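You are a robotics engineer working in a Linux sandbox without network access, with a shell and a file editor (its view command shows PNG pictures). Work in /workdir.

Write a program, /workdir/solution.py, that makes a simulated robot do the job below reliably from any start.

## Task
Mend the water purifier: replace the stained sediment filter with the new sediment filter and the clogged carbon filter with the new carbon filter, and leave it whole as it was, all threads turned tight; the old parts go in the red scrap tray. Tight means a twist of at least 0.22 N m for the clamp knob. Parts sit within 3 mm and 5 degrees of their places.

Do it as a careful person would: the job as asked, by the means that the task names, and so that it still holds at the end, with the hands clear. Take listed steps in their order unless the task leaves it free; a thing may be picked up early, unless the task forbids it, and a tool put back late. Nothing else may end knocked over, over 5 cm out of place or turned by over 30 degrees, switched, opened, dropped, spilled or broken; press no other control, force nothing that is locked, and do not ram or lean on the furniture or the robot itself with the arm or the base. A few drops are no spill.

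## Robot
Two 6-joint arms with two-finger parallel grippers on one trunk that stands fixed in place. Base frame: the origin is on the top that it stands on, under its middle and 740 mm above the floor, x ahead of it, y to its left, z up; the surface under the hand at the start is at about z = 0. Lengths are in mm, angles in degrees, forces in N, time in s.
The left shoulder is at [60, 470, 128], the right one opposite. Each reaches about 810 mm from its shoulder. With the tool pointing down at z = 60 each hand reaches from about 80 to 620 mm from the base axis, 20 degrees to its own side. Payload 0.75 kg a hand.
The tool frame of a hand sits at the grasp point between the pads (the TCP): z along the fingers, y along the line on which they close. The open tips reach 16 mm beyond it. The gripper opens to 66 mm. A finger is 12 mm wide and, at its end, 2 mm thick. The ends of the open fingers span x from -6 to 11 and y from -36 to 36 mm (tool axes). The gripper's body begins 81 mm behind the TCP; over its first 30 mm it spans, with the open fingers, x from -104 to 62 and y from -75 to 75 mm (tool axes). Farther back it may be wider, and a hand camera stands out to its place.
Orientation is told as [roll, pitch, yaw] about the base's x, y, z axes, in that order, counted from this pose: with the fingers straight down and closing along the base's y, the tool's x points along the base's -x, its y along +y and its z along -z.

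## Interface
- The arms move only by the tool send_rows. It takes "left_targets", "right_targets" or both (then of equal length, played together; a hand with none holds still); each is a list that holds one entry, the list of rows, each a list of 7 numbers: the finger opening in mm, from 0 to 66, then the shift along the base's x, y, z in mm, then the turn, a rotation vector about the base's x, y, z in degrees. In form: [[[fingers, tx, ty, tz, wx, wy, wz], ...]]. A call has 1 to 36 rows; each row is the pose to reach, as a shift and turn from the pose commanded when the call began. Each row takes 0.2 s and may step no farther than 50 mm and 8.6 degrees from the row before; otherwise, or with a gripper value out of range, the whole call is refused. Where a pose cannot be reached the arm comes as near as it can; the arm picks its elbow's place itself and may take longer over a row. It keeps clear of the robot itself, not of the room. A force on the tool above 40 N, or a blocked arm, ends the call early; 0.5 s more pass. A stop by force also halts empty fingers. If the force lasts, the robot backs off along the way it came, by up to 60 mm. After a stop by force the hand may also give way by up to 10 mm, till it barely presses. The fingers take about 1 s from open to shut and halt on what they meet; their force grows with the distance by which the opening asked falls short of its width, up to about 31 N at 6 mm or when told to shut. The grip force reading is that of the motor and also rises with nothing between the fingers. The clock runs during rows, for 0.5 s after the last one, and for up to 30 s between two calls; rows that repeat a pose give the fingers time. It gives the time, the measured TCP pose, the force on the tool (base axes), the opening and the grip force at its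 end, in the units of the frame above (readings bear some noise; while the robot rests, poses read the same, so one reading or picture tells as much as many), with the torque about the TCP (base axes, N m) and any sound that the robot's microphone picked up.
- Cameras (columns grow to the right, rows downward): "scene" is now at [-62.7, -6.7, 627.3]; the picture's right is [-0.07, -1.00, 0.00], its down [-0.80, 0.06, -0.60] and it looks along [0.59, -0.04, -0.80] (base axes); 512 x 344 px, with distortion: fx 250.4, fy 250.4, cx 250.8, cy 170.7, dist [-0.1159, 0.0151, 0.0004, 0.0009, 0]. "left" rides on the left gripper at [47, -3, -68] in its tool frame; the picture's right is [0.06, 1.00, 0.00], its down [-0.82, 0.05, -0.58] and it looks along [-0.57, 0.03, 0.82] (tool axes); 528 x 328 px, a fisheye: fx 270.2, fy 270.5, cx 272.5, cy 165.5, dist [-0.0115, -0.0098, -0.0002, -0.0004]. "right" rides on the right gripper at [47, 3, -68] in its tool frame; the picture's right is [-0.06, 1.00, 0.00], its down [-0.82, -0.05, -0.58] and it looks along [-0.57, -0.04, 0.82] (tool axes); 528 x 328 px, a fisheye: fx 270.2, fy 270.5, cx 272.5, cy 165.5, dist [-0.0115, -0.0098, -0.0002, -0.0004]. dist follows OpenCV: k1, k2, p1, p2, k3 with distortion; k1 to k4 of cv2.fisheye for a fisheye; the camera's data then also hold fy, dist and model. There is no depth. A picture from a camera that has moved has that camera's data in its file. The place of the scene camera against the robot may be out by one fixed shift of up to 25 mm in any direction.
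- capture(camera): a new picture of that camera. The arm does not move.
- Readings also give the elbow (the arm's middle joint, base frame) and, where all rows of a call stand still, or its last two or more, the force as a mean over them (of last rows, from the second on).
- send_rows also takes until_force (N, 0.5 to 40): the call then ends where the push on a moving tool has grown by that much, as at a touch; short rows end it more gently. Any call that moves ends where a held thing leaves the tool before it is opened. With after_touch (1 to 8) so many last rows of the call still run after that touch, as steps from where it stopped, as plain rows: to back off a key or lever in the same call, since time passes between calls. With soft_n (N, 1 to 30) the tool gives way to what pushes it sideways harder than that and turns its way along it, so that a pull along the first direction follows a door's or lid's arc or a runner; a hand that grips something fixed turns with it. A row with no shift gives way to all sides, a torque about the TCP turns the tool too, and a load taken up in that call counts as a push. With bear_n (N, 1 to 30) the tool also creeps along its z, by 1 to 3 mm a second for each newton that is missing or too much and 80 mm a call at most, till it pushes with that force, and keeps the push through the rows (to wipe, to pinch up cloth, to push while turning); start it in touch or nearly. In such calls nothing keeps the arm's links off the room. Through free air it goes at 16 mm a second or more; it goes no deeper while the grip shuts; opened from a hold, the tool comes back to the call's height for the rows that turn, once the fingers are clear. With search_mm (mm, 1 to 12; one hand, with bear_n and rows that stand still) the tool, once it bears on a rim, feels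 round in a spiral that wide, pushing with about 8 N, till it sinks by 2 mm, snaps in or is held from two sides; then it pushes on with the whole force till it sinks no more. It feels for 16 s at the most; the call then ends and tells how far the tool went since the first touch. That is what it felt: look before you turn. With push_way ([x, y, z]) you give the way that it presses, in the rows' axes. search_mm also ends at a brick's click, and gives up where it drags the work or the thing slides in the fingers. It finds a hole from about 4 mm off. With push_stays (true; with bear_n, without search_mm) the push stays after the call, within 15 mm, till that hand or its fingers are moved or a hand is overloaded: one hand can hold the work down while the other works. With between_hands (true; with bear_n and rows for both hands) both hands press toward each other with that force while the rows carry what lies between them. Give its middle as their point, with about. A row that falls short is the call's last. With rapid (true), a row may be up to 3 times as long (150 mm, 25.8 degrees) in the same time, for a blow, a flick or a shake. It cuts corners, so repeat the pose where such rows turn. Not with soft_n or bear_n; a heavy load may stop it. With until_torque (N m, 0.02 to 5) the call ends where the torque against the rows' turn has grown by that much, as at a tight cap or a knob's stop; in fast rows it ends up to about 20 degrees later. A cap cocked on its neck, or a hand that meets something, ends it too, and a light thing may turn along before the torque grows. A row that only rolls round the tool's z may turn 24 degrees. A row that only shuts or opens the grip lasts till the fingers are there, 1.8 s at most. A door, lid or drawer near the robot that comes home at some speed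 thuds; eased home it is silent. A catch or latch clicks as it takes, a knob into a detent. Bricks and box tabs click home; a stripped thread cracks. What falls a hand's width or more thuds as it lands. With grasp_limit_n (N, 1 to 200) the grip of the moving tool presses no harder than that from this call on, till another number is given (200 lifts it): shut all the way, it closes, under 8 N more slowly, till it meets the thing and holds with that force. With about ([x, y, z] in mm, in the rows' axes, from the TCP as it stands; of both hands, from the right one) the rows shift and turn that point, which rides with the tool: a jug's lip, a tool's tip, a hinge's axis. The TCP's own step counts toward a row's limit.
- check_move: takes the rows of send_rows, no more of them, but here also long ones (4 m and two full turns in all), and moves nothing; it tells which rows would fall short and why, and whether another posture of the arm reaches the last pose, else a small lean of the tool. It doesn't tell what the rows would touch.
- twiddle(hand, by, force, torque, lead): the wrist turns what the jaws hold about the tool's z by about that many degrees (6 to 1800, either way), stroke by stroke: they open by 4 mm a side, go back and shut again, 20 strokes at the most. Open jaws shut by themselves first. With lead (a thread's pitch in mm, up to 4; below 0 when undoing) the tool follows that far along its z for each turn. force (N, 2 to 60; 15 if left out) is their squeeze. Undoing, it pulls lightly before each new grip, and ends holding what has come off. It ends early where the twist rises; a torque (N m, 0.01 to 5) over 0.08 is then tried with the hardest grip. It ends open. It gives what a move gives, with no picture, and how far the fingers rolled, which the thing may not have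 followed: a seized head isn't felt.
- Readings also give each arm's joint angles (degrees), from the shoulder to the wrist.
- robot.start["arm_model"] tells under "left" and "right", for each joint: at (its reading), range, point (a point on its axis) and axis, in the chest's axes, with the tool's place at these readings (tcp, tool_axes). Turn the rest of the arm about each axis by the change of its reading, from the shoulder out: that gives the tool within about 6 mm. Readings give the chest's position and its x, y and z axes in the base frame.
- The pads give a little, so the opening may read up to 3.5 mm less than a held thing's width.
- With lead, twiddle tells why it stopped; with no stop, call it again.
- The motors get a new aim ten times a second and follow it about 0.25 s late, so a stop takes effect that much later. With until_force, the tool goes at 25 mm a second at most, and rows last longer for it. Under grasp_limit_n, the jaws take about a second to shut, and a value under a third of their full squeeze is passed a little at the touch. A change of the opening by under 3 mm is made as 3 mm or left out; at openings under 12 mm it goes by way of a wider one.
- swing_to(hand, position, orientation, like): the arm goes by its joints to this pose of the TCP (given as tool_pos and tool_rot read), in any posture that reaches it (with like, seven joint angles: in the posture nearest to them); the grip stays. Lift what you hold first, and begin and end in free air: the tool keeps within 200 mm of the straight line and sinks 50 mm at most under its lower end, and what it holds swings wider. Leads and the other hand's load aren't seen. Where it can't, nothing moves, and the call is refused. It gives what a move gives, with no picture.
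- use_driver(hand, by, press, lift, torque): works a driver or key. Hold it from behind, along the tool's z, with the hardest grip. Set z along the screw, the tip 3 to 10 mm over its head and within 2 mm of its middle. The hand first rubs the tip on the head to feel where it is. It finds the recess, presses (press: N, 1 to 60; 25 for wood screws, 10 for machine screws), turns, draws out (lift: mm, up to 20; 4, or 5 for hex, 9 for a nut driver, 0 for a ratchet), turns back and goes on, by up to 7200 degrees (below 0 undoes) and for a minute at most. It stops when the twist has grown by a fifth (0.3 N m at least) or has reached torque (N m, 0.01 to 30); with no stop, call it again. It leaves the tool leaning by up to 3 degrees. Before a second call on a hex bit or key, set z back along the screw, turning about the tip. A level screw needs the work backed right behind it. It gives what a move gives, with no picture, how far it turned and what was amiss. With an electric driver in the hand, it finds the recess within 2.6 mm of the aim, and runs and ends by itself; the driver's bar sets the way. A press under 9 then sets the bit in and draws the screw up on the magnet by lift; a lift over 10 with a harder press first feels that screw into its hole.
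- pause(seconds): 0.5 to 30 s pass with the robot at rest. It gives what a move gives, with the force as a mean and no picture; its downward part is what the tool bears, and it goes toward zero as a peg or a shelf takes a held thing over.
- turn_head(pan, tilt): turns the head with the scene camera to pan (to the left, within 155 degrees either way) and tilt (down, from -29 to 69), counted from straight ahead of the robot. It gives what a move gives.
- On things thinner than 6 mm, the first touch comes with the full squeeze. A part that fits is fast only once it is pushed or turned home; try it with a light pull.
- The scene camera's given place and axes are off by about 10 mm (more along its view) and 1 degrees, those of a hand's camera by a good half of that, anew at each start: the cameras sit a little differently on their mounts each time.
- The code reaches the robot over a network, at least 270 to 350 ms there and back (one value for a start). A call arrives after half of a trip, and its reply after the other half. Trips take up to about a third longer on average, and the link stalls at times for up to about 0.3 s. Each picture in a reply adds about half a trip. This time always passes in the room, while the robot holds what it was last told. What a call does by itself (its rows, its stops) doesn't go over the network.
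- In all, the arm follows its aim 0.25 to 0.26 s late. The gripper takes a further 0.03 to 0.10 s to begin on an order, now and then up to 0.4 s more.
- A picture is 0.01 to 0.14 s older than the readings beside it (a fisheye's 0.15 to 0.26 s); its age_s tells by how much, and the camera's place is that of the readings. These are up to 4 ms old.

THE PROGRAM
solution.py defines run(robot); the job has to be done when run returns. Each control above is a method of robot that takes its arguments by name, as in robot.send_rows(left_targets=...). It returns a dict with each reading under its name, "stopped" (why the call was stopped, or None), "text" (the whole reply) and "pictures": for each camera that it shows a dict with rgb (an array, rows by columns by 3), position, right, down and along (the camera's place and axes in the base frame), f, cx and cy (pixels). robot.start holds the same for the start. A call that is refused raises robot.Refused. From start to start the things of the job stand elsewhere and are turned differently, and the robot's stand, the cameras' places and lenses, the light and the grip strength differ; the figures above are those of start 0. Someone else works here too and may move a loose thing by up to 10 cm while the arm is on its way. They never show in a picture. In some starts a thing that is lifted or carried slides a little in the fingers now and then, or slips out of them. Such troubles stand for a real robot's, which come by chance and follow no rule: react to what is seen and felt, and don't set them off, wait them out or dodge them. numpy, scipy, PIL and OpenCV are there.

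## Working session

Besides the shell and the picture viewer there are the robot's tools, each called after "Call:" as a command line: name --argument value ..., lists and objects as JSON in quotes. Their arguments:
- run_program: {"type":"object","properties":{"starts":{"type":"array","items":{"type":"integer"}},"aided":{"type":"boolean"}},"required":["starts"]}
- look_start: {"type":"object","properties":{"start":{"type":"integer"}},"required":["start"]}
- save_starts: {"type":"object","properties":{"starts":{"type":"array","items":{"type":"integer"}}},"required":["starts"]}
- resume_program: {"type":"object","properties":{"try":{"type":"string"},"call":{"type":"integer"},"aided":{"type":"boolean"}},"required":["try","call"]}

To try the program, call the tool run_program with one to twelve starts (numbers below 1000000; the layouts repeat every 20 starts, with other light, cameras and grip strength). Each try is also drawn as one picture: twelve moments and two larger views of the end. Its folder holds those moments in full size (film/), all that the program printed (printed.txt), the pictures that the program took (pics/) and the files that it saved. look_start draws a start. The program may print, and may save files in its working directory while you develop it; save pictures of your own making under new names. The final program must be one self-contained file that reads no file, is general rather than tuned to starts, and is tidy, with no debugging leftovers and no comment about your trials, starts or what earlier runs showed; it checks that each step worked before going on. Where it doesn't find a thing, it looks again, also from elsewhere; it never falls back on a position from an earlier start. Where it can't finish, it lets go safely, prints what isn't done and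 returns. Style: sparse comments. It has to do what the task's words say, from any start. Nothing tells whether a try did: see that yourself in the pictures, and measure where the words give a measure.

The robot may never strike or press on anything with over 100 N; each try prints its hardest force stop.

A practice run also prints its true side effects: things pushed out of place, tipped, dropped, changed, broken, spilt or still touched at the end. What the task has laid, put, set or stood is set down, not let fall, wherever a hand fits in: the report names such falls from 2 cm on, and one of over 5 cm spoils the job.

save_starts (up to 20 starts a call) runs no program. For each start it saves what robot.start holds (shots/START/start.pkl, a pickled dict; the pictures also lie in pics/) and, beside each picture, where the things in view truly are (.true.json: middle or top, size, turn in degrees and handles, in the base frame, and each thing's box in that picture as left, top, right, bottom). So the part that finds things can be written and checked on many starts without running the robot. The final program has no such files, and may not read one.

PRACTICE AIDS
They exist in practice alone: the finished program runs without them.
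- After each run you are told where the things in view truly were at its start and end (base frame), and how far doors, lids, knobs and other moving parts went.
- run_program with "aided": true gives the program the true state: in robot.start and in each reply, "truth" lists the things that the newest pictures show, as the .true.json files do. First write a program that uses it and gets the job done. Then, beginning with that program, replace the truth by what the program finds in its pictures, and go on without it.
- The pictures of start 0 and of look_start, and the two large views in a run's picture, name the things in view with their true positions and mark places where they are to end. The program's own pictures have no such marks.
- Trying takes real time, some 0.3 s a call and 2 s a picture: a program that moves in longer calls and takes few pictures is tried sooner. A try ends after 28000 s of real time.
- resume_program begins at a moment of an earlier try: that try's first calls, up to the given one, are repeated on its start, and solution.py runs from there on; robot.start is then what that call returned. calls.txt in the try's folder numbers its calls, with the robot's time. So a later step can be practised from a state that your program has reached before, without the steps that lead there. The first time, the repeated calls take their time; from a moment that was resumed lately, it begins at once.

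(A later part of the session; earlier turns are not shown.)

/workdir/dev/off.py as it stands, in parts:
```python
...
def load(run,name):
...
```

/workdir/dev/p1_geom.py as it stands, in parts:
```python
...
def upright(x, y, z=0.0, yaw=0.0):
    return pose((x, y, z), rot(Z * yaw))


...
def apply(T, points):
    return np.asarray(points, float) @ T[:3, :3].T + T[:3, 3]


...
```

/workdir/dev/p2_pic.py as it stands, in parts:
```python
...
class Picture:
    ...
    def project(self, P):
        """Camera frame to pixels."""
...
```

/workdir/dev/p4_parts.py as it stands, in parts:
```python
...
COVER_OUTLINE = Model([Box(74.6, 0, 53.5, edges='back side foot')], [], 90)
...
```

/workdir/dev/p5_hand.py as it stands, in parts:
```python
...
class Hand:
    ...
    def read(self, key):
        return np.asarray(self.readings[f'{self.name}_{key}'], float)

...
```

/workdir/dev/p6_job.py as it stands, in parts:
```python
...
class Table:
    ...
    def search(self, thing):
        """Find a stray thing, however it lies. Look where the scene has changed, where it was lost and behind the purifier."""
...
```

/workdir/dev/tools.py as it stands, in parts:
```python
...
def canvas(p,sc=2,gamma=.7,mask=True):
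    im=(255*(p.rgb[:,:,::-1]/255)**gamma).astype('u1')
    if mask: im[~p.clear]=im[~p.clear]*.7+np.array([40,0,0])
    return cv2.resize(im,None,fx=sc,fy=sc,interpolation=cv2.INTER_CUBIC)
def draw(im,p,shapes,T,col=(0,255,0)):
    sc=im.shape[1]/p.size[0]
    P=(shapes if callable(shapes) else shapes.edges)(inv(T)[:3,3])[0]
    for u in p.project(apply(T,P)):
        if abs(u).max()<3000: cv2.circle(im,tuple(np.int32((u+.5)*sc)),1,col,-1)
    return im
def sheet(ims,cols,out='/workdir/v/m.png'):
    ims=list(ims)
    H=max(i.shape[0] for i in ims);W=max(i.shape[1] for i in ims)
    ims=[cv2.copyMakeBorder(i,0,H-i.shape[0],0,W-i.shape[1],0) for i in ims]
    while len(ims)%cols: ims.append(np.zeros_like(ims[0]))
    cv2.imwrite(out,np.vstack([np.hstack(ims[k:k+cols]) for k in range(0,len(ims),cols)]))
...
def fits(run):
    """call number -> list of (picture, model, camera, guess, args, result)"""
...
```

View /workdir/runs/069_start76/film.png

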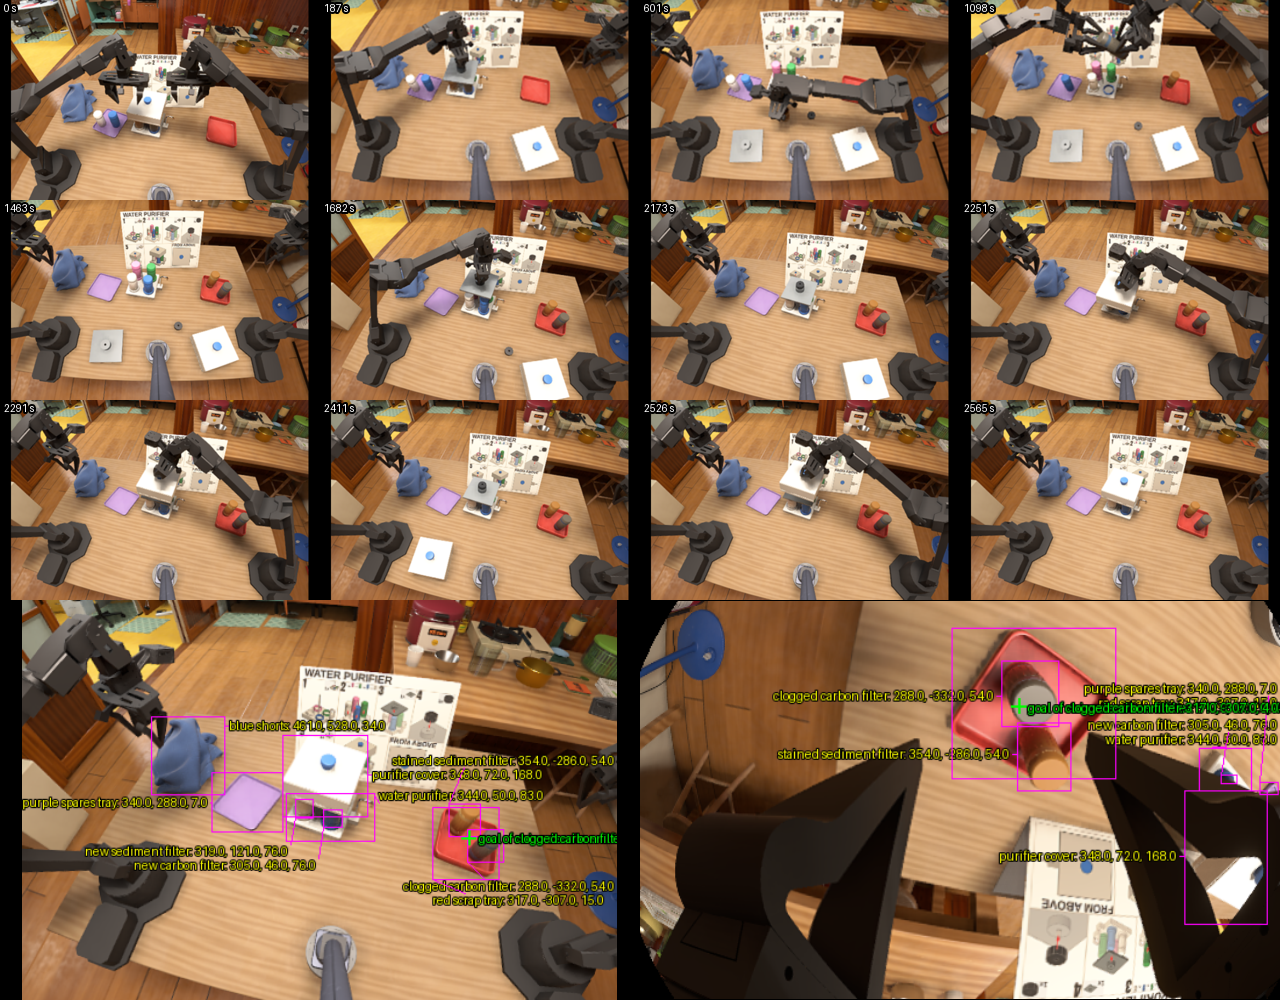

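```bash
cd /workdir && cat dev/ov.py | head -40; python3 - <<'E'
import glob,re,numpy as np
for f in sorted(glob.glob('/workdir/runs/0[4-9]*/printed.txt')):
    L=open(f,errors='ignore').read().split('\n'); cur=None; rows=[]; out=[]
    for l in L:
        if 'inspect' in l: cur='cover' if ' cover ' in l else 'head' if 'filter head' in l else None
        m=re.search(r'guide #(\d+).*seen \[(.*?)\] y(\S+).*true \[(.*?)\] (\S+)',l)
        if m and cur=='cover':
            s=np.array(m[2].split(),float); t=np.array(m[4].split(),float); rows.append(np.r_[t-s[:2],float(m[5])-s[2]])
        m=re.search(r'bear (\S+) #(\d+)',l)
        if m and rows:
            R=np.array(rows); med=np.median(R,0); out.append('#%s n%d bias(%.1f,%.1f,%.1f) worst %.0f bear %s'%(m[2],len(R),*med,np.abs(R-med)[:,:2].max(),m[1])); rows=[]
    if out: print(f.split('/')[3],' | '.join(out))
E
```

```text
# ov.py cols scale run:call ...
exec(open('/workdir/dev/tools.py').read())
ims=[];C={}
for a in sys.argv[3:]:
    r,ns=a.split(':')
    F=C.setdefault(r,None) or fits(r); C[r]=F
    for n in ns.split(','):
        p,m,cam,g,args,o=F[int(n)][-1]
        im=draw(canvas(p,float(sys.argv[2]),.55),p,m,o[0]); cv2.putText(im,f'{r[4:]} #{n} q{o[1]:.2f} c{o[2]:.2f}',(5,15),0,.5,(0,255,255),1); ims.append(im)
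sheet(ims,int(sys.argv[1]))
049_start41 #99 n5 bias(2.9,2.4,0.4) worst 4 bear -0.3 | #235 n3 bias(1.4,2.0,-0.2) worst 8 bear -0.1 | #356 n3 bias(2.5,1.7,0.5) worst 11 bear 0.0
049_start44 #105 n4 bias(-1.4,1.8,-5.8) worst 8 bear 6.7 | #118 n4 bias(-0.5,0.3,-2.2) worst 3 bear 4.5 | #132 n4 bias(-0.1,0.9,-1.8) worst 4 bear 5.4 | #168 n3 bias(0.9,-1.1,-1.4) worst 4 bear -1.8 | #206 n5 bias(-0.7,-0.1,-0.7) worst 9 bear 1.9 | #299 n3 bias(0.5,-0.5,-1.0) worst 12 bear 1.3 | #386 n3 bias(0.1,0.5,-3.3) worst 10 bear 3.6 | #397 n3 bias(-0.6,1.5,-2.5) worst 4 bear 3.4 | #415 n6 bias(0.9,-0.9,-2.1) worst 3 bear 2.7
049_start51 #121 n4 bias(-0.2,0.5,0.6) worst 8 bear -0.4 | #261 n4 bias(1.0,1.4,-0.4) worst 14 bear 0.1 | #368 n5 bias(-0.3,-0.6,0.6) worst 12 bear -0.5
049_start52 #152 n5 bias(0.4,0.6,1.0) worst 8 bear -1.0 | #304 n3 bias(-1.1,-0.5,1.8) worst 13 bear -1.1 | #445 n3 bias(1.6,0.8,1.2) worst 10 bear -1.1
059_start65 #842 n4 bias(1.3,-2.0,2.2) worst 2 bear -2.2
060_start100 #415 n5 bias(0.2,-0.1,-0.9) worst 1 bear 1.7
060_start102 #512 n4 bias(2.2,0.6,-0.5) worst 1 bear 0.4
060_start65 #445 n4 bias(0.8,-0.4,1.3) worst 1 bear -1.2
068_start70 #181 n4 bias(-1.9,0.9,0.0) worst 11 bear 0.1 | #335 n3 bias(1.5,2.0,0.3) worst 8 bear -0.5
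068_start71 #153 n5 bias(1.7,0.8,0.9) worst 8 bear -1.0 | #299 n3 bias(1.1,0.7,0.0) worst 15 bear -0.1
068_start73 #165 n3 bias(-0.1,0.4,0.0) worst 8 bear 0.5 | #312 n4 bias(-0.2,1.6,-1.5) worst 9 bear 3.0 | #323 n3 bias(0.0,0.6,0.3) worst 2 bear 1.0
069_start75 #968 n4 bias(0.7,-1.0,1.2) worst 1 bear -0.7
069_start76 #825 n5 bias(2.7,-1.9,1.6) worst 34 bear 7.5 | #860 n4 bias(3.6,-6.6,1.4) worst 6 bear 8.6 | #922 n6 bias(4.7,-3.0,1.6) worst 35 bear 2.6
```

```bash
cd /workdir && cat dev/tools.py | head -50; sed -n '915,930p' runs/069_start76/calls.txt; grep -a -n 'guide\|bear\|spot' runs/069_start76/printed.txt | tail -34 | head -22 | cut -c1-170
```

```text
import glob,pickle,json,sys,time,os
for f in sorted(glob.glob('/workdir/dev/p[0-4]_*.py')): exec(open(f).read())
np.set_printoptions(precision=2,suppress=True,linewidth=200)
def toolpose(o,h): return pose(o[h+'_tool_pos'],Rotation.from_euler('xyz',o[h+'_tool_rot'],degrees=True).as_matrix()@DOWN)
def canvas(p,sc=2,gamma=.7,mask=True):
    im=(255*(p.rgb[:,:,::-1]/255)**gamma).astype('u1')
    if mask: im[~p.clear]=im[~p.clear]*.7+np.array([40,0,0])
    return cv2.resize(im,None,fx=sc,fy=sc,interpolation=cv2.INTER_CUBIC)
def draw(im,p,shapes,T,col=(0,255,0)):
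    sc=im.shape[1]/p.size[0]
    P=(shapes if callable(shapes) else shapes.edges)(inv(T)[:3,3])[0]
    for u in p.project(apply(T,P)):
        if abs(u).max()<3000: cv2.circle(im,tuple(np.int32((u+.5)*sc)),1,col,-1)
    return im
def sheet(ims,cols,out='/workdir/v/m.png'):
    ims=list(ims)
    H=max(i.shape[0] for i in ims);W=max(i.shape[1] for i in ims)
    ims=[cv2.copyMakeBorder(i,0,H-i.shape[0],0,W-i.shape[1],0) for i in ims]
    while len(ims)%cols: ims.append(np.zeros_like(ims[0]))
    cv2.imwrite(out,np.vstack([np.hstack(ims[k:k+cols]) for k in range(0,len(ims),cols)]))
def shots(run):
    last={}
    for nm,k,o in pickle.load(open(f'/workdir/runs/{run}/log.pkl','rb')):
        last.update({a:b for a,b in o.items() if a!='pictures'})
        if nm=='capture': yield k['camera'],o['pictures'][k['camera']],dict(last)
def mount(start,h):
    s=pickle.load(open(f'/workdir/shots/{start}/start.pkl','rb')); p=Picture(s['pictures'][h]); N=inv(p.pose)@toolpose(s,h)
    return find_fingers(p,N,66.)+(N,)
def tune(build,x0,views,steps=(2,1,.5,.25),spread=(15,15,15,5,5,5),fixed=()):
    """views: [picture,T]; coordinate search on model sizes"""
    x=dict(x0)
    def cost(x,upd=False):
        m=build(**x);s=0
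        for v in views:
            T,q,n=refine(v[0],m.edges,v[1],v[1],spread,reaches=(4,2.5))
            s+=q
            if upd: v[1]=T
        return s/len(views)
    best=cost(x,True)
    for st in steps:
        for rep in range(2):
            ch=False
            for k in x:
                if k in fixed: continue
                for sg in (1,-1):
                    while True:
                        y={**x,k:x[k]+sg*st}; c=cost(y)
                        if c>best+1e-4: x=y;best=max(c,cost(x,True));ch=True
                        else: break
            if not ch: break
915 2531.0 s send_rows
916 2534.9 s send_rows
917 2535.2 s capture
918 2539.2 s send_rows
919 2542.8 s send_rows
920 2543.2 s capture
921 2551.6 s send_rows
922 2553.4 s send_rows
923 2555.9 s send_rows
924 2558.2 s send_rows
925 2559.6 s send_rows
926 2564.5 s send_rows
927 2564.8 s capture
408:    bear 7.6 #586 t1615 left [ 19.2 226.2  42. ] z [  0.1  -0.8 -57.3] q6 12.4 F [ 1.3 -0.7  1.4] Tz -0.04 w 40.1
409:    bear 2.9 #587 t1617 left [ 18.8 224.9  37.3] z [ -0.   -1.1 -57.3] q6 12.5 F [0.8 0.3 6.3] Tz -0.15 w 40.1
410:    bear 2.7 #588 t1620 left [ 18.8 225.1  37.1] z [ -0.   -1.1 -57.3] q6 12.5 F [-0.4  0.   5.1] Tz -0.09 w 40.1
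414:      spot #598 purifier ok q0.77 c0.66 1.2s [347.2  66.7   0. ] y-100 watepuri[344, 50, 83]y-100t0 puricove[15, -236, 39]y-75t0
426:      guide #611 q0.00 guess [ 8.1 -2.9 66.2] seen [ 8.  -3.5 66.2] y4.9 lean [ 0.7 -0.5] true [ 9.9 -1.2] 64.5 y-85 t2
427:      guide #614 q0.00 guess [-1.   0.9 50.9] seen [-0.1  1.7 50.9] y-0.7 lean [-0.  -0.2] true [1.  3.4] 49.5 y-90 t1
428:    bear 2.0 #616 t1695 left [343.1  69.1 156.4] z [ -0.    0.3 -57.3] q6 -20.5 F [ 4.2 -8.1  4.8] Tz -0.09 w 38.6
464:    bear 6.5 #672 t1849 left [ 18.3 226.5  31.2] z [  0.2  -2.7 -57.2] q6 13.7 F [ 0.4 -0.7  2.4] Tz -0.02 w 34.8
465:    bear 1.0 #673 t1851 left [ 18.1 227.   25.7] z [  0.2  -2.7 -57.2] q6 13.9 F [ 0.8  1.3 11.3] Tz -0.04 w 34.8
466:    bear 0.7 #674 t1853 left [ 18.3 227.5  25.4] z [  0.3  -2.6 -57.2] q6 13.9 F [0.6 1.7 9. ] Tz 0.01 w 34.8
490:    bear 0.3 #709 t1942 left [337.9  69.2 182.8] z [ -0.8   1.8 -57.3] q6 0.4 F [ 6.1 -7.6  3. ] Tz -0.07 w 34.0
513:      spot #791 purifier ok q0.79 c0.77 0.4s [346.   67.1   0. ] y-100 watepuri[344, 50, 83]y-100t0 puricove[15, -236, 39]y-75t0
527:      guide #811 q0.00 guess [-5.5 -5.8 61.6] seen [-5.3 -2.3 61.7] y0.6 lean [-0.1  0.5] true [-1.7 -4.2] 64.0 y1 t1
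528:      guide #814 q0.00 guess [-0.5 -0.6 49.6] seen [ 0.6 -0.9 49.7] y-0.2 lean [0.  0.1] true [ 3.2 -3.4] 52.0 y1 t1
529:      guide #817 q0.00 guess [ 0.6  2.3 22. ] seen [-1.1 36.5 22.4] y1.1 lean [ 0.1 -0.3] true [3.5 0.8] 24.0 y1 t1
530:      guide #820 q0.00 guess [ 1.7 -1.4 21. ] seen [  6.6 -38.8  21. ] y-0.1 lean [-0.2  0.2] true [  9.3 -37.8] 18.0 y0 t2
531:      guide #823 q0.00 guess [-0.2  1.3 21.1] seen [ 0.5  2.1 21. ] y0.4 lean [ 0. -0.] true [3.1 2.7] 19.0 y1 t3
532:    bear 7.5 #825 t2270 right [353.5  76.9 213.4] z [  8.5  33.7 -45.5] q6 -22.0 F [3.4 5.2 7.6] Tz -0.06 w 27.7
534:      guide #828 q0.00 guess [-3.9 -1.6 46.1] seen [ 7.7 -1.1 45.7] y2.4 lean [2.4 2.1] true [ 9.  -1.7] 47.0 y3 t2
535:      guide #831 q0.00 guess [-0.  -0.1 57.4] seen [-3.2  8.1 57.4] y0.1 lean [ 0.5 -0.3] true [ 1.1 -3.2] 59.0 y1 t2
536:      guide #834 q0.00 guess [-1.7 -0.2 44.9] seen [-2.1 -0.  45. ] y-0.1 lean [-0.1  0. ] true [  1.7 -11.2] 47.0 y1 t2
537:      guide #836 q0.00 guess [ 0.3  0.3 51.7] seen [ 0.1 -8.8 51.7] y0.3 lean [0.1 0.3] true [  3.6 -10.9] 53.0 y1 t1
```

```bash
cd /workdir && cat > /tmp/t.py <<'E'
exec(open('/workdir/dev/tools.py').read())
L=pickle.load(open('/workdir/runs/069_start76/log.pkl','rb')); F=fits('069_start76')
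p,m,cam,g,args,o=F[873][-1]; C=o[0]
ims=[draw(canvas(p,6,1.3),p,m,C)]
for n,(x,y,z,yaw) in {908:(.5,36.5,56.2,-88.3),920:(.1,-1.5,25.9,-90.9),927:(0,0,0,0)}.items():
    q=Picture(L[n-1][2]['pictures']['scene']); im=canvas(q,6,1.3)
    ims.append(draw(im,q,COVER_OUTLINE,C@upright(x,y,125+z,yaw)))
u=(p.project(apply(C,Z*130))*6).astype(int)
sheet([im[u[1]-380:u[1]+330,u[0]-380:u[0]+380] for im in ims],2)
E
python3 /tmp/t.py
```

```text
(no output)
```

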